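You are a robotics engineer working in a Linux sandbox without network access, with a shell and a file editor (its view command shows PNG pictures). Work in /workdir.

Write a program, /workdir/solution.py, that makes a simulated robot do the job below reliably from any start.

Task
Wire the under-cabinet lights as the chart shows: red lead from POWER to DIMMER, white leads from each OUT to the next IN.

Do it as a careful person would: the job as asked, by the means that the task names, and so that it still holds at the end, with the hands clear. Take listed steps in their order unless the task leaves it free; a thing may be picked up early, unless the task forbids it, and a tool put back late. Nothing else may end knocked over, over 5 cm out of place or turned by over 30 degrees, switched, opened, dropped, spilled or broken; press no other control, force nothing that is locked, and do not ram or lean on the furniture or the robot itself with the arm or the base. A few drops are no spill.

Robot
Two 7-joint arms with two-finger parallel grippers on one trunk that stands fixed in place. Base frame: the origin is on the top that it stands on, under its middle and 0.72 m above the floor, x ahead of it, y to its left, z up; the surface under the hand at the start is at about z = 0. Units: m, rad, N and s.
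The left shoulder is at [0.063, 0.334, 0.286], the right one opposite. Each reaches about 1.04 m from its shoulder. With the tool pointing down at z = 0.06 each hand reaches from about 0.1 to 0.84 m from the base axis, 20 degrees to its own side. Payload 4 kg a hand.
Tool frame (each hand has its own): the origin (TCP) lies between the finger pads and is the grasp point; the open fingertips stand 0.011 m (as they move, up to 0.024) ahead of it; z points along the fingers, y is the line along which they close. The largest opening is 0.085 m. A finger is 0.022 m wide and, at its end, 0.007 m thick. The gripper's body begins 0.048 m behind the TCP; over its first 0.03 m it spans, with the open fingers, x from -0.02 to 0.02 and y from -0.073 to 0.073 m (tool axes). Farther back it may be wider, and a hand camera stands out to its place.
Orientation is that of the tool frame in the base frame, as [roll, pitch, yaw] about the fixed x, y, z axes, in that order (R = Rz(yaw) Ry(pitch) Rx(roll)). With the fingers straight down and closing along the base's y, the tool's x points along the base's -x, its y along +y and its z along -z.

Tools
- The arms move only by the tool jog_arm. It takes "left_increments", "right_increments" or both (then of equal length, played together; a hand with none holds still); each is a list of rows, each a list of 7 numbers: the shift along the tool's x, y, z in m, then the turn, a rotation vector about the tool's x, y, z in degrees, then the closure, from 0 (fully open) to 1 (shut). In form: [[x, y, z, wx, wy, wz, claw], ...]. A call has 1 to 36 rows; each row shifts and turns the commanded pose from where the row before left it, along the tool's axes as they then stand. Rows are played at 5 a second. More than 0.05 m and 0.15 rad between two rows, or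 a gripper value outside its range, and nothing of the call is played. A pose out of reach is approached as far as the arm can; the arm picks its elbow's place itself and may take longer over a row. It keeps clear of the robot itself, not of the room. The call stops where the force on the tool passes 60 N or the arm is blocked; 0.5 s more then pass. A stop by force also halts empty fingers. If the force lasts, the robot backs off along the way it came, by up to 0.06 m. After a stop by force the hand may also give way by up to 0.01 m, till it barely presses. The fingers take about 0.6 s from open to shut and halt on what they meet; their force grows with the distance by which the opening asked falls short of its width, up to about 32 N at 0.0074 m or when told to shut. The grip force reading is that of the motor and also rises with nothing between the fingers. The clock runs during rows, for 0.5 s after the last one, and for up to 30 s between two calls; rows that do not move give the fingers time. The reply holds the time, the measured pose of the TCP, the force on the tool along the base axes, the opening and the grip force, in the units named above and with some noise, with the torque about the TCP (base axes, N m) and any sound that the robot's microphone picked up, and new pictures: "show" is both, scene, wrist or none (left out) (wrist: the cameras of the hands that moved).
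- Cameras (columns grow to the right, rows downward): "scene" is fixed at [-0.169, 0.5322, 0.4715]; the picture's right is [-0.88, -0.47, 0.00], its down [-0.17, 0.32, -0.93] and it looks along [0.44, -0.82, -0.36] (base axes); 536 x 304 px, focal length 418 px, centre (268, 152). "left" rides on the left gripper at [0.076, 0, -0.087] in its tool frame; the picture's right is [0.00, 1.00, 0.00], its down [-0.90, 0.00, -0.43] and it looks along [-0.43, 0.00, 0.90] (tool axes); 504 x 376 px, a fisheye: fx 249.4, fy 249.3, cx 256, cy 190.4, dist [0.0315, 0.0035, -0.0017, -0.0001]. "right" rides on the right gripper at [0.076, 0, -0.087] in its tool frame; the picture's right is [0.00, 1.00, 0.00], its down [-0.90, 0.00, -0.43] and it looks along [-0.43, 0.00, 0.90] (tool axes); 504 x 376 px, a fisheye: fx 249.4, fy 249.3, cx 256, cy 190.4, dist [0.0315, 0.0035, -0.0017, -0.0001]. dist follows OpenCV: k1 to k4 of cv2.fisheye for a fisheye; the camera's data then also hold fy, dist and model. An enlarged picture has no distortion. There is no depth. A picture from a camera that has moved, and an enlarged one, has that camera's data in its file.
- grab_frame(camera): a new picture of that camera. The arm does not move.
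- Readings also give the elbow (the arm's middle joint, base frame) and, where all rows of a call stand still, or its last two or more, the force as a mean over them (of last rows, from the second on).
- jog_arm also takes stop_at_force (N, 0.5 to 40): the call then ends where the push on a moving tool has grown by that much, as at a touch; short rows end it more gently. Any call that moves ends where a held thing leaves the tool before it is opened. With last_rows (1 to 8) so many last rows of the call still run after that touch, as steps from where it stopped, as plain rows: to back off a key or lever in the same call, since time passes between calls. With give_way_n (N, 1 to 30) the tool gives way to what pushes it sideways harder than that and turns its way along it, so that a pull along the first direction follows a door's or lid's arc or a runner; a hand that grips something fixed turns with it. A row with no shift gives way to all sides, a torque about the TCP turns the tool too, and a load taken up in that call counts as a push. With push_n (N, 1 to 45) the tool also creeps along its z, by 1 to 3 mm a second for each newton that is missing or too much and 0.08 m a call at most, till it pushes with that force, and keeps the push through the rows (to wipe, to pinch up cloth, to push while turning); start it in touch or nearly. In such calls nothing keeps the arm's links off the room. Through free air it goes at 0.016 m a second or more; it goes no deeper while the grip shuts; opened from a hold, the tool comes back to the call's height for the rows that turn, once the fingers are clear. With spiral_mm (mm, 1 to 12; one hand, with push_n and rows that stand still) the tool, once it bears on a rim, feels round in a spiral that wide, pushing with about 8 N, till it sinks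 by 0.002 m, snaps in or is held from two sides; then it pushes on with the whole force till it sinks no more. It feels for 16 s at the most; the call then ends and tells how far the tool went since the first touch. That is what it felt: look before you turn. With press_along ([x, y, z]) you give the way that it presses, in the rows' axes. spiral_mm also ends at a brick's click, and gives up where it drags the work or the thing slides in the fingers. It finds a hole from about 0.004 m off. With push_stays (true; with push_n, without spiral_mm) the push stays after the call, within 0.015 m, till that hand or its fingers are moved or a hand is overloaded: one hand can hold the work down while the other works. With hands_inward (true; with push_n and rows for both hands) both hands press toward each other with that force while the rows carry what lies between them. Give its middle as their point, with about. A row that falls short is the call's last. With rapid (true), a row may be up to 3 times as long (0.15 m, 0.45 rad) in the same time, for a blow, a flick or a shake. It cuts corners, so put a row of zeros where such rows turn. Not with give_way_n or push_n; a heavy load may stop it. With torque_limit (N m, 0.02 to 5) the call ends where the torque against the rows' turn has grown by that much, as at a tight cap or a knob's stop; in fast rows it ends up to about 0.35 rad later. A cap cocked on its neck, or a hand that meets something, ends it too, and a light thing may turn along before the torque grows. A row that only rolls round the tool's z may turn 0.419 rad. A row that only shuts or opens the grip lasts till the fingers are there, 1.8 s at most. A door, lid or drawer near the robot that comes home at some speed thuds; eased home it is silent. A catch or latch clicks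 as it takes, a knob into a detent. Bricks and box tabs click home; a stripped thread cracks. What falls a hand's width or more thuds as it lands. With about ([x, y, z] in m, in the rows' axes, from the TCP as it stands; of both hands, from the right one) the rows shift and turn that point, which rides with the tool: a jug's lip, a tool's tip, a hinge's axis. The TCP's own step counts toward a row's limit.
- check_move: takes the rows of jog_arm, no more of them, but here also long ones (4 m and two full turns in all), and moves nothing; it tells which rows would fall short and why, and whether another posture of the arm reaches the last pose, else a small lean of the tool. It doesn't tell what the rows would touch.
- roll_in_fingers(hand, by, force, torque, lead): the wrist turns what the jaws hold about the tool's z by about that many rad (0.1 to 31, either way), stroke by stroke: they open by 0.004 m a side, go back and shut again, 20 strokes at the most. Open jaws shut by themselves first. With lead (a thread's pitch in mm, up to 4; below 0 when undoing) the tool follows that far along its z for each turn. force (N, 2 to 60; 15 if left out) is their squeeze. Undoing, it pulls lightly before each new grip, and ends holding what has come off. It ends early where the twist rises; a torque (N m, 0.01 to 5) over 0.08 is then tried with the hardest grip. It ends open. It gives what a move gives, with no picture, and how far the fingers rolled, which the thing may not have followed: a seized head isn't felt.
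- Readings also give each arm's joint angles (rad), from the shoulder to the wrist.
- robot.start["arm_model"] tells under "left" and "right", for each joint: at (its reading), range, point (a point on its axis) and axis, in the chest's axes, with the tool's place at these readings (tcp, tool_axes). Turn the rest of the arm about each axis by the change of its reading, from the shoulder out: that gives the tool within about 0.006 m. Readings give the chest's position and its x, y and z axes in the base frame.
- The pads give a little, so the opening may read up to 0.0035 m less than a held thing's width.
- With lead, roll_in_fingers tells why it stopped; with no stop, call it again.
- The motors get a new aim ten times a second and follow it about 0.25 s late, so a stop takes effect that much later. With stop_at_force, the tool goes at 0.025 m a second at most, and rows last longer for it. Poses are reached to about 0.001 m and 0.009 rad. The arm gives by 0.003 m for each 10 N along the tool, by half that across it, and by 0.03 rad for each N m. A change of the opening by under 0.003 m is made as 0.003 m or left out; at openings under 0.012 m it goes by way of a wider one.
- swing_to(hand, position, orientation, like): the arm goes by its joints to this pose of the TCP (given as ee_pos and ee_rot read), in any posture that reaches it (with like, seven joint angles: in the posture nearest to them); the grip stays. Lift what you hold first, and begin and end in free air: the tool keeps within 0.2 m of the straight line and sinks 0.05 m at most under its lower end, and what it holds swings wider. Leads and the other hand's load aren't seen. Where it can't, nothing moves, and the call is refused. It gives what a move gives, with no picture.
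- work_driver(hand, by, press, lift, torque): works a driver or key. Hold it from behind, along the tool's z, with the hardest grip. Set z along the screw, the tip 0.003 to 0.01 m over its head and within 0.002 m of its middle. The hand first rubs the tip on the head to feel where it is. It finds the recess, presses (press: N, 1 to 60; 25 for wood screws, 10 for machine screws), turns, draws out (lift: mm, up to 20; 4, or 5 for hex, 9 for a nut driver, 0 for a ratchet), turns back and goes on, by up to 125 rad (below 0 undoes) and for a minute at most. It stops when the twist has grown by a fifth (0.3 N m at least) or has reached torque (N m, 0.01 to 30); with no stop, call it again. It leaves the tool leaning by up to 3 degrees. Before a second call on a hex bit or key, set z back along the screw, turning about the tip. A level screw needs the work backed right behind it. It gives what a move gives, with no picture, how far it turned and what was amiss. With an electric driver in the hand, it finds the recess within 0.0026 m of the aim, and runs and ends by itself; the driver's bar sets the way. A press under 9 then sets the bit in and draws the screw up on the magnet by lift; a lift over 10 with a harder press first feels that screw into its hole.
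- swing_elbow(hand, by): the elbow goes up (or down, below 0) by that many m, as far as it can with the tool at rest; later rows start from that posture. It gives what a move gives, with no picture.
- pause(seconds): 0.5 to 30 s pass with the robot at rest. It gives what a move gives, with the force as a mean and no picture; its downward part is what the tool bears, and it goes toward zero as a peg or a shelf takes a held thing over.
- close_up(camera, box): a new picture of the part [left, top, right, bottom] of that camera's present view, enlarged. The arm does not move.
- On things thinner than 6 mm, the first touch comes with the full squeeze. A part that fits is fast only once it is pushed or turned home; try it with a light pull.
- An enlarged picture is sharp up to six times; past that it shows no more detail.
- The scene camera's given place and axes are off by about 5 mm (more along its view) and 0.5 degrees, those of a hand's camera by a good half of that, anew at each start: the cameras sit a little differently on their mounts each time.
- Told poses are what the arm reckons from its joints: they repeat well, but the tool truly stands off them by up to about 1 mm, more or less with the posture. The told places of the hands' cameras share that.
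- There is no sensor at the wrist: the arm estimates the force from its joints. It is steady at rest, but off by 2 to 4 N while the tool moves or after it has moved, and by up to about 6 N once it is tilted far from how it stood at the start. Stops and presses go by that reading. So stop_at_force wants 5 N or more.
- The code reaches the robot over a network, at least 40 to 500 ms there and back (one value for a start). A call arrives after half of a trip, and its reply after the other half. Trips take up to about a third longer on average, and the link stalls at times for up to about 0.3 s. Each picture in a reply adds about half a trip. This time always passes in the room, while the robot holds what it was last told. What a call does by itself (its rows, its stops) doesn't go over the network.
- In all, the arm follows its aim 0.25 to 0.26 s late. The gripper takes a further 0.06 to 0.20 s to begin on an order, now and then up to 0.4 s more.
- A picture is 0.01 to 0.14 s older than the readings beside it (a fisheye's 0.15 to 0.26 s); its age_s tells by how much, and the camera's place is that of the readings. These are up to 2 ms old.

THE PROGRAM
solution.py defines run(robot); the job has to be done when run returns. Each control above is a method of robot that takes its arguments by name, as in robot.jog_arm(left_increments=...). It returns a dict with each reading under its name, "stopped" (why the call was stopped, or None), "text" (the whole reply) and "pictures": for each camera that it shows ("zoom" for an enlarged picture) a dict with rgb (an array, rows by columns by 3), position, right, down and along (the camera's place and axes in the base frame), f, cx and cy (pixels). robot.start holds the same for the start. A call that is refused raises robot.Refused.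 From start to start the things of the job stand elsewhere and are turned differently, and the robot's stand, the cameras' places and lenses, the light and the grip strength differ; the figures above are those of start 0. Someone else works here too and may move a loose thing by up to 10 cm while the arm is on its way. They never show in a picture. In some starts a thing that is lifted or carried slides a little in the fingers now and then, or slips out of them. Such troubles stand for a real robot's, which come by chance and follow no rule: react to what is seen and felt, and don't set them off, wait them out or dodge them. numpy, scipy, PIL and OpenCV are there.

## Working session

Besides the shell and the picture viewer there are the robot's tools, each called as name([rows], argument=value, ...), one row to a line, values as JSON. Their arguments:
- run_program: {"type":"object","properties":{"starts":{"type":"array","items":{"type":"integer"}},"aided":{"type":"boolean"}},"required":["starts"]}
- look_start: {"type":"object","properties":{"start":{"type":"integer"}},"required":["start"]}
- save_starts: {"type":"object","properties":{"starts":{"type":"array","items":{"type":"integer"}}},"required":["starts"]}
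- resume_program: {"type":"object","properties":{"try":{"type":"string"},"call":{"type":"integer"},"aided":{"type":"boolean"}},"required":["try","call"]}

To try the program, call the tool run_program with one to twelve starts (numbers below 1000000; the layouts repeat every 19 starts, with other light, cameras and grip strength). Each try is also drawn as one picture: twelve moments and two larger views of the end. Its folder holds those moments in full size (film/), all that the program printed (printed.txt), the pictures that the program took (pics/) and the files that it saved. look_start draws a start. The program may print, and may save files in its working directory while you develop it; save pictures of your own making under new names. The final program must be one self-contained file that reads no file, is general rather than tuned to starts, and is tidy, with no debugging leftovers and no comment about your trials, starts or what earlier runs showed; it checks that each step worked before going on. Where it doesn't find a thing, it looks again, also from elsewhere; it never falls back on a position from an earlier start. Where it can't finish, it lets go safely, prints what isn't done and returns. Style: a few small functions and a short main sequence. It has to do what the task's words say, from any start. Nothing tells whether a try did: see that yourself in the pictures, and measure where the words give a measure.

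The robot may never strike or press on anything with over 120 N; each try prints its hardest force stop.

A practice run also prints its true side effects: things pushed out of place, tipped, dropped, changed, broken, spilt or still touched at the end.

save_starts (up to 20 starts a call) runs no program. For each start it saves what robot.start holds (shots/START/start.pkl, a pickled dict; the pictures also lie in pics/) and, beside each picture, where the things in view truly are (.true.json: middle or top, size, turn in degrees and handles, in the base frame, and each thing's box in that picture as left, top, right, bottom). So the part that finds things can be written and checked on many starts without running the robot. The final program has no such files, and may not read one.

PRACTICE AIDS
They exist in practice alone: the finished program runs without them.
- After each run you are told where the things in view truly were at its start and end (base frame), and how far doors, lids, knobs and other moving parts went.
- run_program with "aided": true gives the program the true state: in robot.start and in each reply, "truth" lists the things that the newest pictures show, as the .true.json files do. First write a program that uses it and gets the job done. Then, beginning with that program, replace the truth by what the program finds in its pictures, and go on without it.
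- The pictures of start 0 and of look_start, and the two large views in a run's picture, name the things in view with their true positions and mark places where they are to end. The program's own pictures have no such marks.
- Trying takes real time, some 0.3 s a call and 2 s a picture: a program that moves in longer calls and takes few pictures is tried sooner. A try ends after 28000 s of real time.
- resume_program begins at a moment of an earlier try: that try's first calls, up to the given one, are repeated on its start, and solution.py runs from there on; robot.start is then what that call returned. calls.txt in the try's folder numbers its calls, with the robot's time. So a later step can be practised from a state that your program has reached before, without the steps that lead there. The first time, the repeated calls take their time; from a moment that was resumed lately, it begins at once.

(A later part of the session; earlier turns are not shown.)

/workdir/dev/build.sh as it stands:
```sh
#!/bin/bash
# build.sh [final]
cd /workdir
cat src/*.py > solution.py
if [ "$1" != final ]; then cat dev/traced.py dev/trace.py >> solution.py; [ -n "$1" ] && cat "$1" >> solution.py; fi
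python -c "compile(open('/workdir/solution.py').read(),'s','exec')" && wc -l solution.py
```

```bash
cd /workdir; cat src/g_job.py
```

```text
# ---------------------------------------------------------------- finding things

STRIDE = 0.006
MIDDLE = (0.135, 0.18)
PLACES = [MIDDLE, (0.3, 0.18), (-0.05, 0.18), (0.135, -0.1), MIDDLE, (-0.15, -0.15), (0.42, -0.15)]


def survey(worker):
    """Find the rail, looking round with both hands from above their start."""
    for hand in HANDS:
        tool = worker.tool(hand)
        worker.jog(hand, [shifted(tool, (0, 0, max(0.38 - tool[2, 3], 0)))], 0.03)
    views, starts = [], {hand: worker.joints(hand) for hand in HANDS}
    for k, (nod, turn) in enumerate(((0, 0), (0.4, 0), (0.2, 0.8), (0.2, 1.6), (0, 2.4))):
        for hand in HANDS:
            if k:
                posture = starts[hand] + (0, 0, 0, 0, 0, nod, -np.sign(starts[hand][6]) * turn)
                worker.swing(hand, np.clip(posture, LOWEST, HIGHEST))
            views.append(worker.picture(hand))
        rail = find_rail(views) if k else None
        if rail is not None:
            worker.room = Room(rail, {hand: worker.joints(hand) for hand in HANDS})
            return
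    raise Setback("the rail with the lights is not to be seen")


def in_sight(room, view, point):
    """Whether a point is on the open bench, with nothing known between it and the camera."""
    sight = point + np.arange(0, 0.25, 0.008)[:, None] * unit(view.eye - point)
    seated = [rod_distance(sight, *apply(seat(room.rail, socket), [(PLUG_FRONT, 0, 0), (PLUG_TAIL, 0, 0)]), 0.008)
              for socket in room.plugged]
    on_bench = box_distance(apply(inverse(room.rail), point)[:2], *BENCH) == 0
    return on_bench and np.min([room.distance(sight, room.working), *seated]) > 0.003


def loose_plugs(room, view, colour, middle, reach):
    return [(score, plug) for score, plug in spot_plugs(view, colour, room.rail, middle, reach)
            if score > 0.62 and in_sight(room, view, plug[:3, 3])]


def look_over(worker, colour, place):
    """Look down on a place of the bench: find the chart if it shows, and return the loose plugs of a colour."""
    room = worker.room
    distance = 0.46 if place == MIDDLE else 0.38
    view = worker.look(apply(room.rail, (*place, 0)), distance, facings=(0, np.pi), weight=2.0)
    score, chart = find_chart([view], room.rail)
    if score > 0.7:
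        room.chart = chart
    return loose_plugs(room, view, colour, apply(room.rail, (0.135, 0.08, 0)), (0.64, 0.42))


def look_round(worker, colour, spot):
    """The loose plugs of a colour round the spot where a lead was let go, seen from three sides."""
    views = []
    for facing in (0, 2, -2):
        with suppress(Setback):
            views.append(worker.look(spot * (1, 1, 0), 0.34, facings=[facing], weight=2.0))
    return [(score - length((plug[:3, 3] - spot)[:2]), plug)
            for view in views for score, plug in loose_plugs(worker.room, view, colour, spot, (0.3, 0.3))]


def in_the_way(room, point):
    """Whether a point is on the rail or before it, where the leads are laid out."""
    return apply(inverse(room.rail), point)[1] < 0.09


def may_trail(room, socket, plug):
    """Whether a loose plug may belong to the lead that was laid out from a socket: before the rail, and in reach."""
    in_reach = length(apply(plug, (PLUG_TAIL, 0, 0)) - anchor_of(room.rail, socket)) < CABLE + 0.02
    return in_reach and (inverse(room.rail) @ plug)[1, 3] < 0


def look_for_tail(worker, colour, socket, attempt):
    """(score, pose) of what may be the loose plug of the lead that is in a socket."""
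    room = worker.room
    anchor = anchor_of(room.rail, socket)
    out = -0.15 * room.rail[:3, 1] if worker.stray is None else worker.stray - anchor
    middle = (anchor + (0.9, 0.9, 0.5)[attempt % 3] * out) * (1, 1, 0)
    view = worker.look(middle, 0.3, facings=[attempt * np.pi / 2] if attempt else ())
    plugs = [(score, plug, length((plug[:3, 3] - anchor - out)[:2]))
             for score, plug in loose_plugs(room, view, colour, anchor, (0.3, 0.3))]
    return [(score - 2 * off, plug) for score, plug, off in plugs if off < 0.025 or may_trail(room, socket, plug)]


def measure_plug(worker, hand, colour, expected):
    """The exact pose of the plug that should lie under the hand, from two enlarged pictures side by side."""
    wide = worker.picture(hand)
    spots = [plug for _, plug in spot_plugs(wide, colour, worker.room.rail, expected[:3, 3], (0.07, 0.07))
             if length((plug - expected)[:2, 3]) < 0.025 and abs(heading(inverse(expected) @ plug)) < 0.6]
    if not spots:
        raise Setback("the plug is no longer where it was seen")
    views = [worker.enlarged(hand, spots[0][:3, 3], 0.035, wide.table)]
    beside = np.array([wide.tool @ pose((0, y, z)) for z in (0, -0.02) for y in (0.045, -0.045, 0.03, -0.03)])
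    worker.jog(hand, [beside[np.argmax(np.minimum(worker.spare(hand, beside), 0.005))]])
    worker.call("pause", seconds=0.5)
    views.append(worker.enlarged(hand, spots[0][:3, 3], 0.035, wide.table))
    worker.reach(hand, [wide.tool])
    plug = fit_plug(views, colour, spots[0])
    if plug is None:
        raise Setback("what lies there is not a plug")
    return plug


def is_seated(view, colour, home):
    """Whether the view shows a plug that is home, rather than none or one that stands or hangs out of its socket."""
    def match(place, play):
        leeway = (0.001, 0.001 * play, 0.0003 * play, 0.2, 0.01 * play, 0.03 * play)
        return max(fit_outline([view], colour, PLUG_PARTS, home @ place @ pose(turn=(roll, 0, 0)), leeway,
                               (0.003, 0.002, 0.001), 0.0012)[2] for roll in (0, 0.4, 0.8, -0.4))

    standing, hanging = match(pose((-0.007, 0, 0)), 1), match(pose((-0.007, 0, -0.006), (0, -0.35, 0)), 4)
    return match(pose(), 1) > max(0.45, standing - 0.1, hanging - 0.1)


def doubtful_seats(worker, colour, sockets):
    """Those of the sockets that show no plug that is home, neither at a first look nor from another side."""
    room, facings = worker.room, ()
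    for _ in range(2):
        homes = {socket: seat(room.rail, socket) for socket in sockets}
        wide = worker.look(np.mean([home[:3, 3] for home in homes.values()], axis=0), 0.22, facings=facings)
        sockets = [socket for socket, home in homes.items()
                   if not is_seated(worker.enlarged(room.working, home[:3, 3], 0.035, wide.table), colour, home)]
        if not sockets:
            break
        facings = [heading(wide.camera) - heading(room.rail) + turn for turn in (1.6, -1.6)]
    return sockets


def cable_image(room, view, colour):
    """An image that is 0 on thin lines of a colour, about 0.5 on modules, plugs and patches of it, and 1 elsewhere."""
    level = np.log(cv2.GaussianBlur(view.edges[colour], None, 0.9) + 25)
    disc = cv2.getStructuringElement(cv2.MORPH_ELLIPSE, (11, 11))
    line = np.tanh(cv2.morphologyEx(level, cv2.MORPH_TOPHAT, disc) / 0.25)
    solids = [apply(seat(room.rail, socket), PLUG_PARTS[0][0] * 1.3) for socket in room.plugged]
    solids += [apply(room.rail, corners(*box)) for box in MODULES if colour == "white"]
    for solid in solids:
        hull = cv2.convexHull(np.round(view.project(solid)).astype(np.int32))
        cv2.polylines(cv2.fillConvexPoly(line, hull, 0), [hull], True, 0, 5)
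    return (1 - np.sqrt(view.tint[colour]) * (0.5 + 0.5 * line)).astype(np.float32)


def cable_misfit(room, views, colour):
    """A measure for points: 0 where all views show a cable, 0.5 where none can tell, 1 where none shows one."""
    images = [cable_image(room, view, colour) for view in views]

    def misfit(points):
        seen = [view.shows(points) & ~behind_robot(view.eye, points) for view in views]
        return np.where(seen, [view.sample(image, points[None])[0] for view, image in zip(views, images)], 0.5).mean(0)

    return misfit


def overlap(points, lines):
    """From 0 to 1, how far each point runs into its line, as far as that can be told from above."""
    apart = length((lines - points[..., None, :]) * (1, 1, 0.35)).min(-1, initial=1)
    return np.clip(2 - apart / 0.003, 0, 1)


def feel_along(room, misfit, socket):
    """A beam search in space along the cable of the plug in a socket; yields lines and their costs at each stride."""
    rng = np.random.default_rng(0)
    lines, ahead, costs = anchor_of(room.rail, socket)[None, None], -room.rail[None, :3, 1], np.zeros(1)
    for _ in range(round(CABLE / STRIDE)):
        parent = np.repeat(np.arange(len(lines)), 20000 // len(lines))
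        turned = unit(ahead[parent] + rng.normal(size=(len(parent), 3)) * rng.uniform(0.1, 0.5, (len(parent), 1)))
        points = lines[parent, -1] + STRIDE * turned
        inside = (room.fixture_distance(points) <= 0) | (hull_distance(points) < -0.004) | (points[:, 2] < 0.001)
        bend = length(turned - ahead[parent]) ** 2
        total = costs[parent] + misfit(points) + 0.3 * bend * (1 + bend) + 2 * inside
        total += overlap(points, lines[parent, :-1])
        order = np.argsort(total)
        cells = np.round(points[order] / 0.003) @ (1, 2e3, 4e6)
        best = order[np.sort(np.unique(cells, return_index=True)[1])[:700]]
        lines, ahead, costs = np.hstack([lines[parent[best]], points[best, None]]), turned[best], total[best]
        yield lines, costs


def follow_cable(room, misfit, sockets):
    """Points along the cable of a lead that is in one socket, or in two, where the searches from both have to meet."""
    beams = [list(feel_along(room, misfit, socket)) for socket in sockets]
    if len(beams) == 1:
        return beams[0][-1][0][0]
    joined = []
    for (out, out_costs), (back, back_costs) in zip(beams[0], beams[1][::-1]):
        apart = cdist(out[:, -1], back[:, -2]) + cdist(out[:, -2], back[:, -1])
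        total = out_costs[:, None] + back_costs + 200 * apart
        i, j = np.unravel_index(total.argmin(), total.shape)
        twice = overlap(out[i, :-2], back[j, :-2]).sum()
        joined.append((total[i, j] + twice, np.vstack([out[i, :-1], back[j, -2::-1]])))
    return min(joined, key=lambda line: line[0])[1]


def trace_lead(worker, colour, sockets):
    """Look from four places at a lead that is in one or two sockets; returns points along it, and the doubt of each."""
    room = worker.room
    out, distance = (0.05, 0.24) if len(sockets) > 1 else (0.09, 0.33)
    middle = apply(room.rail, (np.mean([SOCKETS[socket] for socket in sockets]), -out, SOCKET_HEIGHT))
    views = [worker.look(middle, distance, facings=(np.pi, np.pi / 2, -np.pi / 2), slant=slant)
             for slant in ((0, 0), (-0.32, 0.38), (-0.64, 0), (-0.32, -0.38))]
    misfit = cable_misfit(room, views, colour)
    line = follow_cable(room, misfit, sockets)
    return line, ndimage.uniform_filter1d(misfit(line), 5)


def ends_at(line, plug):
    """Whether a traced cable runs into a plug's tail."""
    tail = apply(plug, [(PLUG_TAIL, 0, 0), (PLUG_TAIL - 0.012, 0, 0)])
    return cdist(tail[:, :2], line[-9:, :2]).min(1).mean() < 0.01


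# ---------------------------------------------------------------- handling a plug


def best_plan(worker, planner, plugs):
    """The cheapest plan for one of the (score, pose) pairs; what has failed before counts against a plan."""
    rated = [(6 * (1 - score) + 0.7 * worker.tries_near(plug[:3, 3]), plug) for score, plug in plugs]
    plans = planner(rated) if rated else []
    plans.sort(key=lambda plan: plan.cost + 0.5 * worker.missed.count((plan.hand, plan.grip, plan.socket)))
    for plan in plans[:10]:
        if plan.tether is None or worker.find_route(plan.hand, plan.pick[-1], plan.put, HOLD, plan.tether):
            return plan
    raise Setback("no plug is to be seen that a hand can take to its socket")


def line_up(worker, planner, plugs, colour):
    """Bring a hand over a plug, and plan anew until the plug lies as the plan has it."""
    for _ in range(3):
        plan = best_plan(worker, planner, plugs)
        worker.calibrate(plan.hand)
        worker.tried.append(plan.plug[:3, 3])
        if not goes_through(worker.move, plan.hand, plan.pick[:1]):
            worker.missed.append((plan.hand, plan.grip, plan.socket))
            continue
        if worker.opening[plan.hand] != OPEN:
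            worker.fingers(plan.hand, OPEN)
        planned, plan.plug = plan.plug, measure_plug(worker, plan.hand, colour, plan.plug)
        change = unpose(inverse(planned) @ plan.plug)
        room_to_grip = worker.spare(plan.hand, pick_way(plan.plug, GRIP_POSES[plan.grip]), 0.008).min()
        if length(change[:3]) < 0.015 and length(change[3:]) < 0.3 and room_to_grip > 0:
            return plan
        plugs = [(1, plan.plug)]
    raise Setback("the plug does not lie so that it can be taken")


def take(worker, plan):
    """Grip the plan's plug and lift it clear of the bench; returns the tool's pose in the plug's frame."""
    hand = plan.hand
    _, near, around, lifted = pick_way(plan.plug, GRIP_POSES[plan.grip])
    worker.reach(hand, [near, around @ pose((0, 0, -0.016))])
    if not worker.creep(hand, around):
        worker.fingers(hand, AJAR)
        if not worker.creep(hand, around):
            raise Setback("the fingers do not get round the plug")
    worker.fingers(hand, 0)
    grip = inverse(plan.plug) @ worker.tool(hand)
    grip[1, 3] = 0
    check_hold(worker, hand)
    worker.jog(hand, [lifted])
    return grip


def holds_plug(worker, hand):
    """Whether the fingers are as far apart as a plug is wide, across its faces or across its edges."""
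    return 0.0105 < worker.width(hand) < 0.015 or 0.0174 < worker.width(hand) < 0.019


def check_hold(worker, hand):
    if not holds_plug(worker, hand):
        raise Setback(f"the fingers are {worker.width(hand)} m apart, so they hold no plug")


def carry_lead(worker, plan):
    """Lift a whole lead by its plug, carry it hanging, and lay it out before the socket."""
    hand, room, grip = plan.hand, worker.room, GRIP_POSES[plan.grip]

    def hanging(tools):
        plugs = tools @ inverse(grip)
        lead = (plugs @ (-0.07, 0, 0, 1))[:, None, :3] - np.linspace((0, 0, 0.05), (0, 0, 0.24), 5)
        return np.minimum(plugs[:, 2, 3] - CARRY_HEIGHT + 0.04, room.distance(lead, hand).min(1) - 0.015)

    level, tilts = flat_pose(0, 0, 0, heading(plan.plug)), np.linspace(-0.6, 0.6, 5)
    tops = np.array([pose(apply(plan.plug, (-back, 0, 0)) * (1, 1, 0) + (0, 0, CARRY_HEIGHT), (x, y, 0)) @ level @ grip
                     for back in (0.03, 0.1) for x in tilts for y in tilts])
    worker.move(hand, [posture for _, posture in worker.ranked(hand, tops, 30 * np.maximum(-hanging(tops), 0))])
    check_hold(worker, hand)
    worker.move(hand, plan.lay[:1], hanging)
    check_hold(worker, hand)
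    worker.stray = (worker.tool(hand) @ inverse(grip))[:3, 3] - 0.04 * room.rail[:3, 1]
    for posture in (*plan.lay[1:], plan.put):
        worker.swing(hand, posture)


def press(worker, hand, grip, home, wary=True, most=38):
    """Push the held plug on step by step until it snaps in; a wary push returns False if it stands fast on the rim.

    The arm gives under the push, so each step also turns back what the plug has tilted, and the last ones ease off.
    """
    def nudge(change, count):
        return worker.rows(hand, [unpose(inverse(grip) @ pose(*np.split(change / count, 2)) @ grip)] * count)

    start, asked, moved, firm = worker.tool(hand) @ inverse(grip), np.zeros(6), np.zeros(6), []
    for k in range(16):
        last = worker.snapped
        count = 1 if last else 2 if k else 6
        change = np.r_[0.0015 * count, 0, 0, -moved[3:]]
        stopped = nudge(change, count)
        plug = worker.tool(hand) @ inverse(grip)
        asked, moved = asked + change, unpose(inverse(start) @ plug)
        push = -home[:3, 0] @ worker.force(hand)
        if push > 5:
            firm.append((moved[0], push))
        gone, grown = np.ptp(firm or [(0, 0)], axis=0)
        on_rim = wary and gone < 0.0004 and grown > 7
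        if stopped or last or on_rim or push > most or (inverse(home) @ plug)[0, 3] > 0.003:
            break
    if not stopped:
        nudge(np.r_[moved[0], np.zeros(5)] - asked, 4)
    return worker.snapped or not on_rim


def come_before(worker, hand, grip, above, before):
    """Lower the held plug before its socket; returns the grip, corrected if the pin came down on the module."""
    for _ in range(3):
        worker.reach(hand, [above @ grip])
        if worker.creep(hand, before @ grip):
            worker.jog(hand, [before @ grip])
            return grip
        grip = pose((-0.0015, 0, 0)) @ grip
    raise Setback("something is in the way before the socket")


def plug_in(worker, plan, grip):
    """Bring the held plug to its socket and press it in; where the pin meets the rim, feel for the hole."""
    hand = plan.hand
    _, above, before, home = socket_ways(worker.room.rail, plan.socket)[plan.approach]
    check_hold(worker, hand)
    grip = come_before(worker, hand, grip, above, before)
    worker.snapped = False
    if not press(worker, hand, grip, home):
        worker.rows(hand, np.zeros((3, 6)), push_n=9, spiral_mm=5, press_along=grip[0, :3].tolist())
        felt = home.copy()
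        felt[:3, 3] = apply(worker.tool(hand) @ inverse(grip), (PLUG_FRONT + PIN, 0, 0))
        worker.jog(hand, [felt @ pose((-PLUG_FRONT - PIN, 0, 0)) @ grip])
        if not press(worker, hand, grip, home):
            worker.jog(hand, [before @ grip], 0.003)
            raise Setback("the pin did not find its hole")
    worker.room.plugged.add(plan.socket)
    worker.plans[plan.socket] = plan


def let_go(worker, hand):
    """Open the fingers a little and draw them back."""
    worker.fingers(hand, AJAR)
    worker.jog(hand, [worker.tool(hand) @ pose((0, 0, -0.07))])


def unplugged(worker, socket):
    """Note that a socket's plug is loose before it; returns the setback."""
    worker.room.plugged.remove(socket)
    worker.stray, worker.littered = apply(seat(worker.room.rail, socket), (-0.08, 0, 0)), True
    return Setback(f"the plug does not hold in {socket}")


def shove(worker, hand, side, home):
    """Press on the shoulders of the plug between the fingers, so that it cannot slide, if there is room behind it."""
    for lean, roll in itertools.product((0, 0.2), (0, 0.2, -0.2, 0.4, -0.4, 0.6, -0.6)):
        grip, rolled = pose((-0.0224, 0, 0)) @ grip_pose(side, lean), home @ pose(turn=(roll, 0, 0))
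        behind = rolled @ pose((-0.008, 0, 0)) @ grip
        if worker.spare(hand, behind, 0.025) > 0:
            worker.fingers(hand, AJAR)
            worker.creep(hand, behind)
            worker.fingers(hand, NECK)
            press(worker, hand, grip, rolled, wary=False, most=48)
            return


def press_again(worker, plan):
    """Grip the plug that may stand out of the plan's socket anew and press it; returns whether it snapped in."""
    hand, grip = plan.hand, GRIP_POSES[plan.grip]
    home = socket_ways(worker.room.rail, plan.socket)[plan.approach, -1]
    around = home @ pose((-PIN, 0, 0)) @ grip
    worker.move(hand, [plan.put])
    worker.snapped = False
    try:
        worker.fingers(hand, AJAR)
        worker.jog(hand, [around @ pose((0, 0, -0.025))])
        worker.creep(hand, around)
        worker.fingers(hand, 0)
        if worker.width(hand) < NECK:
            raise unplugged(worker, plan.socket)
        press(worker, hand, pose((-0.005, 0, 0)) @ grip, home, wary=False)
        if not worker.snapped:
            shove(worker, hand, GRIPS[plan.grip][0], home)
    finally:
        let_go(worker, hand)
    return worker.snapped


def give_back(worker, plan):
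    """Bring a plug that is still held down: before the socket if its lead lies there, else back to its place."""
    hand, grip = plan.hand, GRIP_POSES[plan.grip]
    hover, _, before, _ = socket_ways(worker.room.rail, plan.socket)[plan.approach] @ grip
    if worker.holds(hand) and length(worker.tool(hand)[:3, 3] - before[:3, 3]) < 0.08:
        if plan.tether is None:
            worker.creep(hand, before)
            return
        worker.jog(hand, [shifted(worker.tool(hand), (0, 0, 0.03)), hover])
    if worker.holds(hand):
        if worker.tool(hand)[2, 3] > 0.06:
            worker.move(hand, plan.pick[-1:], plan.tether)
        worker.creep(hand, shifted(plan.plug, (0, 0, 0.003)) @ grip)


# ---------------------------------------------------------------- handling a cable


def best_drag(worker, line, costs, targets, turns):
    """The hand, first posture and tool poses for bringing the cheapest of a cable's points to its target."""
    along = unit(np.gradient(line, axis=0))
    costs = costs + np.abs(along[:, 2]) + [worker.tries_near(point) for point in line]
    least, best = np.inf, None
    for k, hand in itertools.product(np.argsort(costs), HANDS):
        if costs[k] + 1 < least:
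            cost, posture, way = drag_plan(worker.room, hand, line[k], along[k], targets[k], turns[k])
            if costs[k] + cost < least:
                least, point, best = costs[k] + cost, line[k], (hand, posture, way)
    if best is None:
        raise Setback("no hand can get at the cable")
    worker.tried.append(point)
    return best


def drag(worker, hand, posture, way):
    """Pinch a cable, draw it along a way, and let it go."""
    worker.move(hand, [posture])
    worker.fingers(hand, AJAR)
    worker.reach(hand, [way[1] @ pose((0, 0, -0.03))])
    worker.creep(hand, way[1])
    worker.fingers(hand, 0)
    if not worker.holds(hand):
        let_go(worker, hand)
        raise Setback("the fingers missed the cable")
    worker.jog(hand, way[2:], 0.01, stop_at_force=8)
    worker.fingers(hand, AJAR)
    eased = shifted(worker.tool(hand), 0.008 * unit((way[1] - way[-1])[:3, 3] * (1, 1, 0)))
    worker.jog(hand, [eased, eased @ pose((0, 0, -0.05))], 0.01, stop_at_force=8)


def lay_anew(worker, colour, socket):
    """Draw the lead that is in a socket out over the bench, so that its loose plug lies in the open."""
    room = worker.room
    line, doubt = trace_lead(worker, colour, [socket])
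    plugs = np.array([laid_plug(room, socket, angle) for angle in LAYS])
    blocked = room.robot_distance(np.linspace(line[-4], plugs[:, :3, 3], 12)[3:], room.working).min(0) < 0.02
    plug = plugs[np.argmin(lay_costs(room, socket, room.plugged) + 5 * blocked + worker.rng.random(len(LAYS)))]
    rest = STRIDE * np.arange(len(line))[::-1]
    targets = apply(plug, rest[:, None] * (-1, 0, 0) + (-0.01, 0, 0.003))
    costs = np.where((rest > 0.015) & (rest < 0.15), 20 * rest + 3 * doubt, np.inf)
    drag(worker, *best_drag(worker, line, costs, targets, np.zeros(len(line))))
    worker.stray = plug[:3, 3]


def fold_away(worker, line, doubt):
    """Fold a wired lead's loop back over the rail, rather by the leg that is nearer to the robot.

    Where only the cable next to a plug can be got at, that leg is bent aside instead, which draws the loop after it.
    """
    room = worker.room
    if room.robot_distance(line, room.working).argmin() > len(line) / 2:
        line, doubt = line[::-1], doubt[::-1]
    along = STRIDE * np.arange(len(line))
    ends = apply(inverse(room.rail), line[[0, -1]])
    leg, tails = np.minimum(along, along[::-1]), ends[(along > along[::-1]).astype(int)]
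    outward, up = np.sign(tails[:, 0] - ends[:, 0].mean()), np.minimum(0.3 * leg, 0.028)
    back = np.sqrt(np.maximum((leg - 0.024) ** 2 - up ** 2, 0))
    over = back[:, None] * unit(ends.mean(0) + (0, 0.077, 0) - tails) + np.outer(up, (0, 0, 1))
    aside = np.column_stack([outward * (leg - 0.009), np.full(len(leg), -0.006), up - 0.015])
    short = leg < 0.057
    targets = apply(room.rail, tails + np.where(short[:, None], aside, over))
    costs = 30 * np.maximum(along - CABLE / 2, 0) + 0.17 / (leg + 0.001) + 3 * doubt
    drag(worker, *best_drag(worker, line, np.where(leg > 0.028, costs, np.inf), targets, 1.6 * outward * short))


# ---------------------------------------------------------------- the job

ATTEMPTS = (11, 8, 4)  # for a lead's first plug, for its second, and for finishing it


def carry_out(worker, plan):
    """Take the plan's plug, carry it to its socket and plug it in; the hand is free afterwards in any case."""
    try:
        grip = take(worker, plan)
        if plan.tether is None:
            carry_lead(worker, plan)
        else:
            worker.move(plan.hand, [plan.put], plan.tether)
        plug_in(worker, plan, grip)
    except Setback:
        worker.missed.append((plan.hand, plan.grip, plan.socket))
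        goes_through(give_back, worker, plan)
        worker.stray = (worker.tool(plan.hand) @ inverse(GRIP_POSES[plan.grip]))[:3, 3]
        worker.littered |= plan.tether is None and in_the_way(worker.room, worker.stray)
        raise
    finally:
        let_go(worker, plan.hand)
    if not worker.snapped and not press_again(worker, plan):
        raise unplugged(worker, plan.socket)


def check_seats(worker, colour, sockets):
    """Make sure that the plugs in these sockets are home; one that does not look so is pressed again."""
    for socket in doubtful_seats(worker, colour, sockets):
        if not press_again(worker, worker.plans[socket]) and doubtful_seats(worker, colour, [socket]):
            raise Setback(f"the plug in {socket} is not home")


def plug_first(worker, colour, sockets, attempt):
    """Find a loose lead, rather one that lies in the way, and put one of its plugs into one of two sockets."""
    room = worker.room
    plugs = [] if worker.stray is None else look_round(worker, colour, worker.stray)
    if not plugs or attempt > 2:
        plugs += look_over(worker, colour, PLACES[attempt % len(PLACES)])
    half_done = [a for _, *pair in WIRING for a, b in (pair, pair[::-1]) if a in room.plugged and b not in room.plugged]
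    plugs = [(score + 0.6 * in_the_way(room, plug[:3, 3]), plug) for score, plug in plugs
             if not any(may_trail(room, socket, plug) for socket in half_done)]
    carry_out(worker, line_up(worker, lambda rated: first_plans(room, rated, sockets), plugs, colour))


def plug_second(worker, colour, sockets, attempt):
    """Find the loose end of the lead that is in one of two sockets and put it into the other."""
    room = worker.room
    second, first = sorted(sockets, key=room.plugged.__contains__)
    if attempt and attempt % 2 == 0:
        check_seats(worker, colour, [first])
        lay_anew(worker, colour, first)
    plugs = look_for_tail(worker, colour, first, attempt)
    if plugs and worker.littered:
        line, _ = trace_lead(worker, colour, [first])
        plugs = [(score, plug) for score, plug in plugs if ends_at(line, plug)]
    carry_out(worker, line_up(worker, lambda rated: second_plans(room, rated, first, second), plugs, colour))


def finish_lead(worker, colour, sockets):
    """Make sure that both plugs of a wired lead are home and that its loop lies clear of the robot."""
    room = worker.room
    loop = apply(room.rail, (np.mean([SOCKETS[socket] for socket in sockets]), -0.075, 0.02))
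    for folds in range(3):
        check_seats(worker, colour, sockets)
        if room.robot_distance(loop, room.working) > 0.1:
            return
        line, doubt = trace_lead(worker, colour, sockets)
        if room.robot_distance(line, room.working).min() > 0.009 and hull_distance(line).min() > 0.0052:
            return
        if folds < 2:
            fold_away(worker, line, doubt)
    raise Setback("the lead still lies against the robot")


def wire(worker, colour, sockets):
    """Put one lead between two sockets, taking up after each setback where things stand; returns whether it is done."""
    worker.stray, attempts = None, [0, 0, 0]
    while np.less(attempts, ATTEMPTS).all():
        stage = len(worker.room.plugged.intersection(sockets))
        if stage == 2 and goes_through(finish_lead, worker, colour, sockets):
            return True
        if stage == 2 or not goes_through((plug_first, plug_second)[stage], worker, colour, sockets, attempts[stage]):
            attempts[stage] += 1
            if attempts[stage] % 2 == 0:
                goes_through(worker.park)
    return False


def goes_through(step, *arguments):
    try:
        step(*arguments)
    except Setback as setback:
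        print("setback:", setback)
        return False
    return True


def prepare(worker):
    """Find the rail and the chart, and work out how each socket can be reached."""
    if worker.room is None:
        survey(worker)
    room = worker.room
    for hand in HANDS:
        room.working = hand
        worker.park()
    look_over(worker, "red", MIDDLE)
    if not sum(goes_through(worker.calibrate, hand) for hand in sorted(HANDS, key=room.working.__ne__)):
        raise Setback("the rail's place could not be measured")
    room.puts = {(hand, socket): rate_puts(room, hand, socket) for hand in HANDS for socket in SOCKETS}
    room.lays = {a: rate_lays(room, a, b) for _, *pair in WIRING for a, b in (pair, pair[::-1])}


def run(robot):
    worker, done = Worker(robot), []
    if any(goes_through(prepare, worker) for _ in range(3)):
        room = worker.room
        leads = [lead for lead in wiring_order(room) if np.isfinite(lead_cost(room, lead[1:], set()))]
        for _ in ("work", "inspection"):
            done = [lead for lead in leads if wire(worker, lead[0], lead[1:])]
        any(goes_through(worker.park) for _ in range(3))
    for lead in WIRING:
        if lead not in done:
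            print("not done: the {} lead from {} to {}".format(*lead))
```

```bash
cd /workdir; cat src/a_head.py src/b_model.py src/f_robot.py
```

```text
"""Wire the under-cabinet lights: red lead POWER -> DIMMER, white leads from each OUT to the next IN.

Poses are 4 x 4 matrices in the base frame.
Rail frame: origin on the table under the middle of the dimmer's front, x toward light 3, y into the sockets.
Plug frame: origin in the middle of its body, x toward the pin, z up when it lies flat.
Chart frame: origin in the middle of its front foot, x along the foot, y toward its back.
"""
import itertools
from contextlib import suppress
from dataclasses import dataclass

import cv2
import numpy as np
from scipy import ndimage
from scipy.optimize import least_squares
from scipy.spatial.distance import cdist
from scipy.spatial.transform import Rotation

HANDS = ("left", "right")

# ---------------------------------------------------------------- geometry


def pose(position=(0, 0, 0), turn=(0, 0, 0)):
    """A pose from a position and a rotation vector."""
    out = np.eye(4)
    out[:3, :3] = Rotation.from_rotvec(turn).as_matrix()
    out[:3, 3] = position
    return out


def flat_pose(x, y, z, yaw):
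    return pose((x, y, z), (0, 0, yaw))


def unpose(t):
    """The position and rotation vector of a pose, as six numbers."""
    return np.r_[t[:3, 3], Rotation.from_matrix(t[:3, :3]).as_rotvec()]


def inverse(t):
    return np.linalg.inv(t)


def apply(t, points):
    return np.asarray(points, float) @ t[:3, :3].T + t[:3, 3]


def heading(t):
    return np.arctan2(t[..., 1, 0], t[..., 0, 0])


def wrap(angle):
    return (angle + np.pi) % (2 * np.pi) - np.pi


def length(v):
    return np.sqrt(np.einsum("...i,...i", v, v))


def unit(v):
    return v / np.maximum(length(v), 1e-12)[..., None]


def corners(low, high):
    return np.array(list(itertools.product(*zip(low, high))), float)


def rounded(low, high, radius):
    """A convex part: a box with rounded edges, as inner corners and a radius."""
    return corners(np.add(low, radius), np.subtract(high, radius)), radius


# ---------------------------------------------------------------- the things of the job

PITCH = 0.135
MODULES = [((k * PITCH - 0.044, 0, 0.012), (k * PITCH + 0.044, 0.08, 0.038)) for k in range(4)]
MODULE_PARTS = [rounded(low, high, 0.002) for low, high in MODULES]
RAIL_BOXES = MODULES + [((-0.198, 0, 0.012), (-0.086, 0.062, 0.042)), ((-0.223, 0, 0), (0.493, 0.09, 0.012)),
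                        ((0.1, 0.018, 0.03), (0.44, 0.078, 0.044))]
BENCH = ((-0.51, -0.335), (0.79, 0.545))  # in the frame of the rail that is screwed to it; the wall is at its back
CHART_WIDTH, CHART_LEAN, CHART_DEPTH, CHART_HEIGHT = 0.42, 0.143, 0.193, 0.265

SOCKET_HEIGHT = 0.0254
SOCKETS = {"POWER OUT": -0.113, "DIMMER IN": -0.027, "DIMMER OUT": 0.027, "1 IN": 0.108, "1 OUT": 0.162,
           "2 IN": 0.243, "2 OUT": 0.297, "3 IN": 0.378}
WIRING = [("red", "POWER OUT", "DIMMER IN"), ("white", "DIMMER OUT", "1 IN"), ("white", "1 OUT", "2 IN"),
          ("white", "2 OUT", "3 IN")]

PLUG_HALF, PLUG_FRONT, PIN, PLUG_TAIL, CABLE = 0.0065, 0.0129, 0.0093, -0.0245, 0.228
PLUG_PARTS = [rounded((-PLUG_FRONT, -PLUG_HALF, -PLUG_HALF), (PLUG_FRONT, PLUG_HALF, PLUG_HALF), 0.0015)]


def seat(rail, socket, roll=0.0):
    """The pose of a plug that is home in a socket, rolled about its pin."""
    return rail @ flat_pose(SOCKETS[socket], -PLUG_FRONT, SOCKET_HEIGHT, np.pi / 2) @ pose(turn=(roll, 0, 0))


def anchor_of(rail, socket):
    """Where the cable leaves the plug that is home in a socket."""
    return apply(seat(rail, socket), (PLUG_TAIL, 0, 0))


# ---------------------------------------------------------------- the robot


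class Setback(Exception):
    """A step did not work; the job goes on from a new look."""


class Refusal(Setback):
    """The robot refused a call, and nothing moved."""


class Worker:
    """The robot, its latest readings, and what it has learnt of its cameras and the room."""

    def __init__(self, robot):
        self.robot, self.state = robot, robot.start
        self.opening = {hand: 0.085 for hand in HANDS}
        self.lens = {hand: View(robot.start["pictures"][hand], self.tool(hand), 0.085, np.eye(4)) for hand in HANDS}
        self.mount = {hand: np.eye(4) for hand in HANDS}
        self.sightings, self.snapped = [], False
        self.rng = np.random.default_rng(0)
        self.room = None
        self.stray, self.littered = None, False
        self.tried, self.missed, self.plans = [], [], {}

    def call(self, name, **arguments):
        try:
            reply = getattr(self.robot, name)(**arguments)
        except self.robot.Refused as refusal:
            raise Refusal(f"{name} was refused: {refusal}") from None
        self.state = {**self.state, **reply}
        self.snapped |= any(line.startswith("heard") and "snap" in line for line in reply["text"].splitlines())
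        return reply

    def tool(self, hand):
        out = pose(self.state[hand + "_ee_pos"])
        out[:3, :3] = euler("xyz", self.state[hand + "_ee_rot"])
        return out

    def joints(self, hand):
        return np.array(self.state[hand + "_joint angles"])

    def width(self, hand):
        return self.state[hand + "_width"]

    def tries_near(self, point):
        return sum(length(point - spot) < 0.02 for spot in self.tried)

    def rows(self, hand, rows, **options):
        """Play rows of (shift, turn) at the present opening; returns why they were stopped, or None."""
        claw = float(np.clip(1 - self.opening[hand] / 0.085, 0, 1))
        rows = [[*map(float, row[:3]), *map(float, np.degrees(row[3:])), claw] for row in rows]
        return self.call("jog_arm", **{hand + "_increments": rows}, **options)["stopped"]

    def jog(self, hand, tools, step=0.02, **options):
        """Go straight through tool poses; returns why the move was stopped, or None."""
        rows, here = [], self.tool(hand)
        for there in tools:
            change = unpose(inverse(here) @ there)
            count = int(max(length(change[:3]) / step, length(change[3:]) / 0.1)) + 1
            stations = [pose(*np.split(change * k / count, 2)) for k in range(count + 1)]
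            rows += [unpose(inverse(a) @ b) for a, b in zip(stations, stations[1:])]
            here = there
        for first in range(0, len(rows), 36):
            stopped = self.rows(hand, rows[first:first + 36], **options)
            if stopped:
                return stopped
        return None

    def reach(self, hand, tools):
        """Go straight through tool poses in free air."""
        stopped = self.jog(hand, tools)
        if stopped or length(self.tool(hand)[:3, 3] - tools[-1][:3, 3]) > 0.005:
            raise Setback(f"the {hand} hand did not get to its place: {stopped}")

    def spare(self, hand, tools, floor=0.012):
        """The free space round the arm at each of these tool poses, in the postures nearest to the present one."""
        postures = backward(hand, tools)
        nearest = length((postures - self.joints(hand)) * EFFORT).argmin(-1)
        postures = np.take_along_axis(postures, nearest[..., None, None], -2)[..., 0, :]
        return self.room.clearance(hand, postures, self.width(hand), floor)

    def force(self, hand):
        return np.array(self.state[hand + "_wrist_force"])

    def creep(self, hand, tool):
        """Go slowly to a tool pose; returns False if something firm is in the way."""
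        before = self.force(hand)
        for _ in range(3):
            if not self.jog(hand, [tool], 0.005, stop_at_force=10):
                return True
            if length(self.force(hand) - before) > 6:
                break
        return length(self.tool(hand)[:3, 3] - tool[:3, 3]) < 0.0015

    def fingers(self, hand, opening):
        self.opening[hand] = opening
        self.rows(hand, np.zeros((2, 6)))

    def holds(self, hand):
        return self.opening[hand] == 0 and self.width(hand) > 0.001

    def swing(self, hand, posture, piece=0.7):
        """Go to a posture straight in the joints, in pieces short enough to keep to that line."""
        start = self.joints(hand)
        count = int(np.max(np.abs(posture - start) * EFFORT) / piece) + 1
        for like in np.linspace(start, posture, count + 1)[1:]:
            tool = forward(hand, like)[2][0]
            angles = Rotation.from_matrix(tool[:3, :3]).as_euler("xyz")
            try:
                stopped = self.call("swing_to", hand=hand, position=tool[:3, 3].tolist(), orientation=angles.tolist(),
                                    like=like.tolist())["stopped"]
            except Refusal:
                if piece < 0.2:
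                    self.tried.append(forward(hand, posture)[2][0, :3, 3])
                    raise
                self.swing(hand, posture, 0.45 * piece)
                return
            if stopped or length(self.tool(hand)[:3, 3] - tool[:3, 3]) > 0.02:
                raise Setback(f"the {hand} arm did not get through: {stopped}")

    def find_route(self, hand, start, goal, width, rule=None):
        """A way through free air on which rule(tool poses) holds; only near its ends may it pass close to things."""
        ends = np.clip([start, goal], LOWEST + 0.001, HIGHEST - 0.001)

        def margin(postures):
            tools = forward(hand, postures)[2]
            tips = tools[:, 2, 3] + 0.025 * tools[:, 2, 2]
            gap = np.minimum(self.room.clearance(hand, postures, width, 0.04), tips - 0.045)
            return gap if rule is None else np.minimum(gap, rule(tools))

        at_ends = margin(ends) - 0.003

        def allowed(postures):
            needed = np.min(at_ends + 0.04 * length((postures[:, None] - ends) * EFFORT), axis=1)
            return margin(postures) > np.minimum(needed, 0.012)

        return route(allowed, *ends, self.rng)

    def move(self, hand, goals, rule=None):
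        """Go to the first of these postures to which there is a way, with the other arm parked."""
        if self.room.working not in (None, hand):
            self.park()
        self.room.working = hand
        for goal in goals:
            stops = self.find_route(hand, self.joints(hand), goal, self.width(hand), rule)
            if stops:
                for posture in stops:
                    self.swing(hand, posture)
                return
        raise Setback(f"no free way for the {hand} arm")

    def park(self):
        """Raise the working arm, if there is one, out of the way."""
        hand = self.room.working
        if hand:
            self.move(hand, [np.r_[PARKED[:6], 0.5 * self.joints(hand)[6]]])
            self.room.postures[hand], self.room.working = self.joints(hand), None

    def ranked(self, hand, tools, extra=0.0):
        """(cost, posture) of the best few ways to stand at one of these tool poses in free air."""
        postures, cost = rate_ways(self.room, hand, np.asarray(tools)[:, None], self.width(hand), 0.05)
        postures = postures[:, :, 0]
        extra = extra + 3 * np.array([self.tries_near(tool[:3, 3]) for tool in tools])
        cost = cost + extra[:, None] + 0.3 * length((postures - self.joints(hand)) * EFFORT)
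        best = zip(*np.unravel_index(np.argsort(cost, axis=None)[:4], cost.shape))
        return [(cost[k], postures[k]) for k in best if np.isfinite(cost[k])]

    def picture(self, hand):
        self.call("pause", seconds=0.5)
        picture = self.call("grab_frame", camera=hand)["pictures"][hand]
        return View(picture, self.tool(hand), self.width(hand), self.mount[hand])

    def enlarged(self, hand, point, radius, table):
        """An enlarged picture of the ball round a point."""
        lens = self.lens[hand]
        as_at_start = apply(lens.tool @ inverse(self.tool(hand) @ self.mount[hand]), point)
        half = np.clip(radius / length(as_at_start - lens.eye) * lens.focal[0], 42, 180)
        middle = np.clip(lens.project(as_at_start), half, np.subtract(lens.rgb.shape[1::-1], half))
        box = [int(edge) for edge in (*(middle - half), *(middle + half))]
        picture = self.call("close_up", camera=hand, box=box)["pictures"]["zoom"]
        return View(picture, self.tool(hand), self.width(hand), self.mount[hand], table)

    def look(self, point, distance, hands=HANDS, facings=(), weight=1.0, slant=(0, 0)):
        """A picture of a point from above, or slanted about the rail's x and y; facings are the wanted yaws."""
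        yaws, tilts = (part.ravel() for part in np.meshgrid(np.arange(16) * np.pi / 8, (-0.5, -0.25, 0, 0.25)))
        frame = flat_pose(*point, heading(self.room.rail)) @ pose(turn=(*slant, 0))
        cameras = np.array([frame @ pose(turn=(0, 0, yaw)) @ pose(turn=(np.pi + tilt, 0, 0))
                            @ pose((0, 0, -distance), (-0.2, 0, 0)) for yaw, tilt in zip(yaws, tilts)])
        sight = np.linspace(point, cameras[:, :3, 3], 12)[2:]
        askew = weight * np.min([np.abs(wrap(yaws - facing)) for facing in facings], axis=0) if facings else 0
        choices = []
        for hand in hands:
            tools = cameras @ inverse(self.lens[hand].camera) @ self.lens[hand].tool
            hidden = self.room.distance(sight, hand).min(0) < 0.015
            extra = askew + 3 * hidden + (10 if any(slant) else 2) * tilts ** 2
            choices += [(cost + 1.5 * (self.room.working not in (None, hand)), hand, posture)
                        for cost, posture in self.ranked(hand, tools, extra)]
        if not choices:
            raise Setback("no hand can get a look there")
        choices.sort(key=lambda choice: choice[0])
        hand = choices[0][1]
        self.move(hand, [posture for _, who, posture in choices if who == hand])
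        return self.picture(hand)

    def calibrate(self, hand):
        """Fit the rail's pose and the seat of the hand's camera to pictures of the modules from three sides."""
        spots = apply(self.room.rail, [(u, 0.04, 0.038) for u in (0.1, 0.2, 0.3)])
        spot = spots[np.argmin(np.abs(length(spots - SHOULDER[hand]) - 0.5))]
        facings = [0, np.pi / 2, np.pi, -np.pi / 2]
        while sum(who == hand for who, *_ in self.sightings) < 3:
            if not facings:
                raise Setback("the modules' outlines are not clear in the pictures")
            view = self.look(spot, 0.26, [hand], facings, 3.0)
            facings.remove(min(facings, key=lambda f: abs(wrap(heading(view.camera) - heading(self.room.rail) - f))))
            found, information, matched = fit_outline([view], "white", MODULE_PARTS, self.room.rail,
                                                      (0.02, 0.02, 0.01, 0.03, 0.03, 0.03),
                                                      (0.012, 0.006, 0.003, 0.002), 0.005)
            if matched > 0.55:
                self.sightings.append((hand, view.tool, inverse(view.shift) @ found, information))
                self.room.rail, self.mount = adjust(self.room.rail, self.sightings)


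def adjust(rail, sightings):
    """The rail's pose and the cameras' mounts that best explain all sightings of the rail."""
    def unpack(x):
        return rail @ flat_pose(*x[:4]), {hand: pose(*mount) for hand, mount in zip(HANDS, x[4:].reshape(2, 2, 3))}

    def misses(x):
        place, mounts = unpack(x)
        out = [[place[2, 3] / 0.0005], x[4:] / np.tile(np.repeat([0.003, 0.005], 3), 2)]
        for hand, tool, seen, information in sightings:
            spread = np.linalg.inv(information + np.eye(6)) + np.diag(np.repeat([0.0005, 0.0015], 3) ** 2)
            miss = unpose(inverse(place) @ tool @ mounts[hand] @ inverse(tool) @ seen)
            out.append(np.linalg.solve(np.linalg.cholesky(spread), miss))
        return np.concatenate(out)

    return unpack(least_squares(misses, np.zeros(16), loss="soft_l1", f_scale=2, x_scale=0.003).x)
```

```bash
cd /workdir; dev/build.sh; cat dev/lg.sh; cat dev/meas.py
```

```text
1812 solution.py
#!/bin/bash
# lg.sh RUN_startN : log without swings
grep -v "swing\|grab\|close_up\|fit \|trace_lead\|let_go\|>> best\|>> measure" /workdir/runs/$1/log.txt | sed 's/\[[-0-9., ]\{30,\}\] \[/[/' | cut -c1-${2:-230}
import pickle, sys, numpy as np
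exec(open('/workdir/src/a_head.py').read()+open('/workdir/src/b_model.py').read())
rails=pickle.load(open('/workdir/dev/rails2.pkl','rb'))
for line in sys.stdin:
    if not line.strip(): continue
    n,*v=line.split(); n=int(n); p=np.array(v,float).reshape(-1,2)/1000
    loc=apply(inverse(rails[n%19]),np.c_[p,np.zeros(len(p))])
    names=[min(SOCKETS,key=lambda s:abs(SOCKETS[s]-u)) for u in loc[:,0]]
    du=np.array([u-SOCKETS[s] for u,s in zip(loc[:,0],names)])*1e3; dv=(loc[:,1]+PLUG_FRONT)*1e3
    fit=np.polyval(np.polyfit(loc[:,0],dv,1),loc[:,0])
    print(n,len(set(names)),'max|du| %.1f'%abs(du).max(),'dv',dv.round(1),'resid %.1f'%abs(dv-fit).max(),[a+'>'+b for a,b in zip(names[::2],names[1::2]) if not any({a,b}==set(w[1:]) for w in WIRING)])
```

run_program(starts=[249,250,231])

```text
start 249: the program ran to its end; ended at 805 s after 485 calls; force stops 0; side effects: none; picture: runs/058_start249/film.png
truly, at the start (base frame, m): red lead middle [0.3, -0.405, 0.003]; red plug middle [0.299, -0.273, 0.007], turned -30.0 degrees; red plug middle [0.302, -0.536, 0.007], turned -14.0 degrees; white lead middle [0.264, -0.07, 0.003]; white plug middle [0.264, 0.062, 0.007], turned -22.0 degrees; white plug middle [0.264, -0.202, 0.007], turned -39.0 degrees; white lead middle [0.325, -0.038, 0.003]; white plug middle [0.33, 0.094, 0.007], turned -24.0 degrees; white plug middle [0.32, -0.17, 0.007], turned -41.0 degrees; white lead middle [0.347, -0.442, 0.003]; white plug middle [0.351, -0.31, 0.007], turned -23.0 degrees; white plug middle [0.344, -0.573, 0.007], turned -40.0 degrees; wiring chart middle [0.508, -0.227, 0.133], turned -83.0 degrees
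truly, at the end (base frame, m): red lead middle [0.07, -0.049, 0.013]; red plug middle [0.125, -0.086, 0.025], turned 23.0 degrees; red plug middle [0.118, 0.0, 0.025], turned 93.0 degrees; white lead middle [0.064, -0.197, 0.014]; white plug middle [0.13, -0.14, 0.025], turned -85.0 degrees; white plug middle [0.136, -0.22, 0.025], turned 91.0 degrees; white lead middle [0.085, -0.46, 0.011]; white plug middle [0.152, -0.409, 0.025], turned 94.0 degrees; white plug middle [0.158, -0.489, 0.024], turned -96.0 degrees; white lead middle [0.115, -0.347, 0.029]; white plug middle [0.147, -0.355, 0.025], turned 93.0 degrees; white plug middle [0.141, -0.274, 0.025], turned 4.0 degrees
END t 805.4 calls 485 plugged 8

start 250: the program ran to its end; ended at 1207 s after 548 calls; force stops 0; side effects: none; picture: runs/058_start250/film.png
truly, at the start (base frame, m): red lead middle [0.353, -0.326, 0.003]; red plug middle [0.336, -0.196, 0.007], turned -23.0 degrees; red plug middle [0.37, -0.457, 0.007], turned -7.0 degrees; white lead middle [0.29, 0.039, 0.003]; white plug middle [0.262, 0.167, 0.007], turned -9.0 degrees; white plug middle [0.319, -0.09, 0.007], turned -26.0 degrees; white lead middle [0.287, 0.152, 0.003]; white plug middle [0.226, 0.269, 0.007], turned 5.0 degrees; white plug middle [0.347, 0.035, 0.007], turned -12.0 degrees; white lead middle [0.4, -0.209, 0.003]; white plug middle [0.366, -0.082, 0.007], turned -6.0 degrees; white plug middle [0.436, -0.336, 0.007], turned -23.0 degrees; wiring chart middle [0.52, -0.031, 0.133], turned -73.0 degrees
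truly, at the end (base frame, m): red lead middle [0.109, 0.034, 0.048]; red plug middle [0.13, 0.095, 0.025], turned 14.0 degrees; red plug middle [0.146, 0.011, 0.026], turned 15.0 degrees; white lead middle [0.121, -0.232, 0.013]; white plug middle [0.198, -0.254, 0.026], turned -164.0 degrees; white plug middle [0.182, -0.175, 0.024], turned -164.0 degrees; white lead middle [0.183, -0.353, 0.052]; white plug middle [0.224, -0.386, 0.026], turned -90.0 degrees; white plug middle [0.209, -0.307, 0.025], turned 103.0 degrees; white lead middle [0.097, -0.103, 0.013]; white plug middle [0.157, -0.042, 0.025], turned -79.0 degrees; white plug middle [0.172, -0.121, 0.025], turned 40.0 degrees
END t 1206.9 calls 548 plugged 8

start 231: the program ran to its end; ended at 970 s after 509 calls; force stops 0; side effects: none; picture: runs/058_start231/film.png
truly, at the start (base frame, m): red lead middle [0.353, -0.326, 0.003]; red plug middle [0.336, -0.196, 0.007], turned -23.0 degrees; red plug middle [0.37, -0.457, 0.007], turned -7.0 degrees; white lead middle [0.29, 0.039, 0.003]; white plug middle [0.262, 0.167, 0.007], turned -9.0 degrees; white plug middle [0.319, -0.09, 0.007], turned -26.0 degrees; white lead middle [0.287, 0.152, 0.003]; white plug middle [0.226, 0.269, 0.007], turned 5.0 degrees; white plug middle [0.347, 0.035, 0.007], turned -12.0 degrees; white lead middle [0.4, -0.209, 0.003]; white plug middle [0.366, -0.082, 0.007], turned -6.0 degrees; white plug middle [0.436, -0.336, 0.007], turned -23.0 degrees; wiring chart middle [0.52, -0.031, 0.133], turned -73.0 degrees
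truly, at the end (base frame, m): red lead middle [0.104, 0.05, 0.045]; red plug middle [0.146, 0.011, 0.025], turned 96.0 degrees; red plug middle [0.129, 0.095, 0.026], turned 16.0 degrees; white lead middle [0.149, -0.368, 0.013]; white plug middle [0.209, -0.307, 0.025], turned 112.0 degrees; white plug middle [0.225, -0.387, 0.025], turned -172.0 degrees; white lead middle [0.12, -0.229, 0.012]; white plug middle [0.198, -0.254, 0.025], turned -130.0 degrees; white plug middle [0.183, -0.174, 0.025], turned 101.0 degrees; white lead middle [0.097, -0.103, 0.013]; white plug middle [0.157, -0.042, 0.025], turned -105.0 degrees; white plug middle [0.172, -0.121, 0.025], turned 6.0 degrees
END t 969.7 calls 509 plugged 8
```

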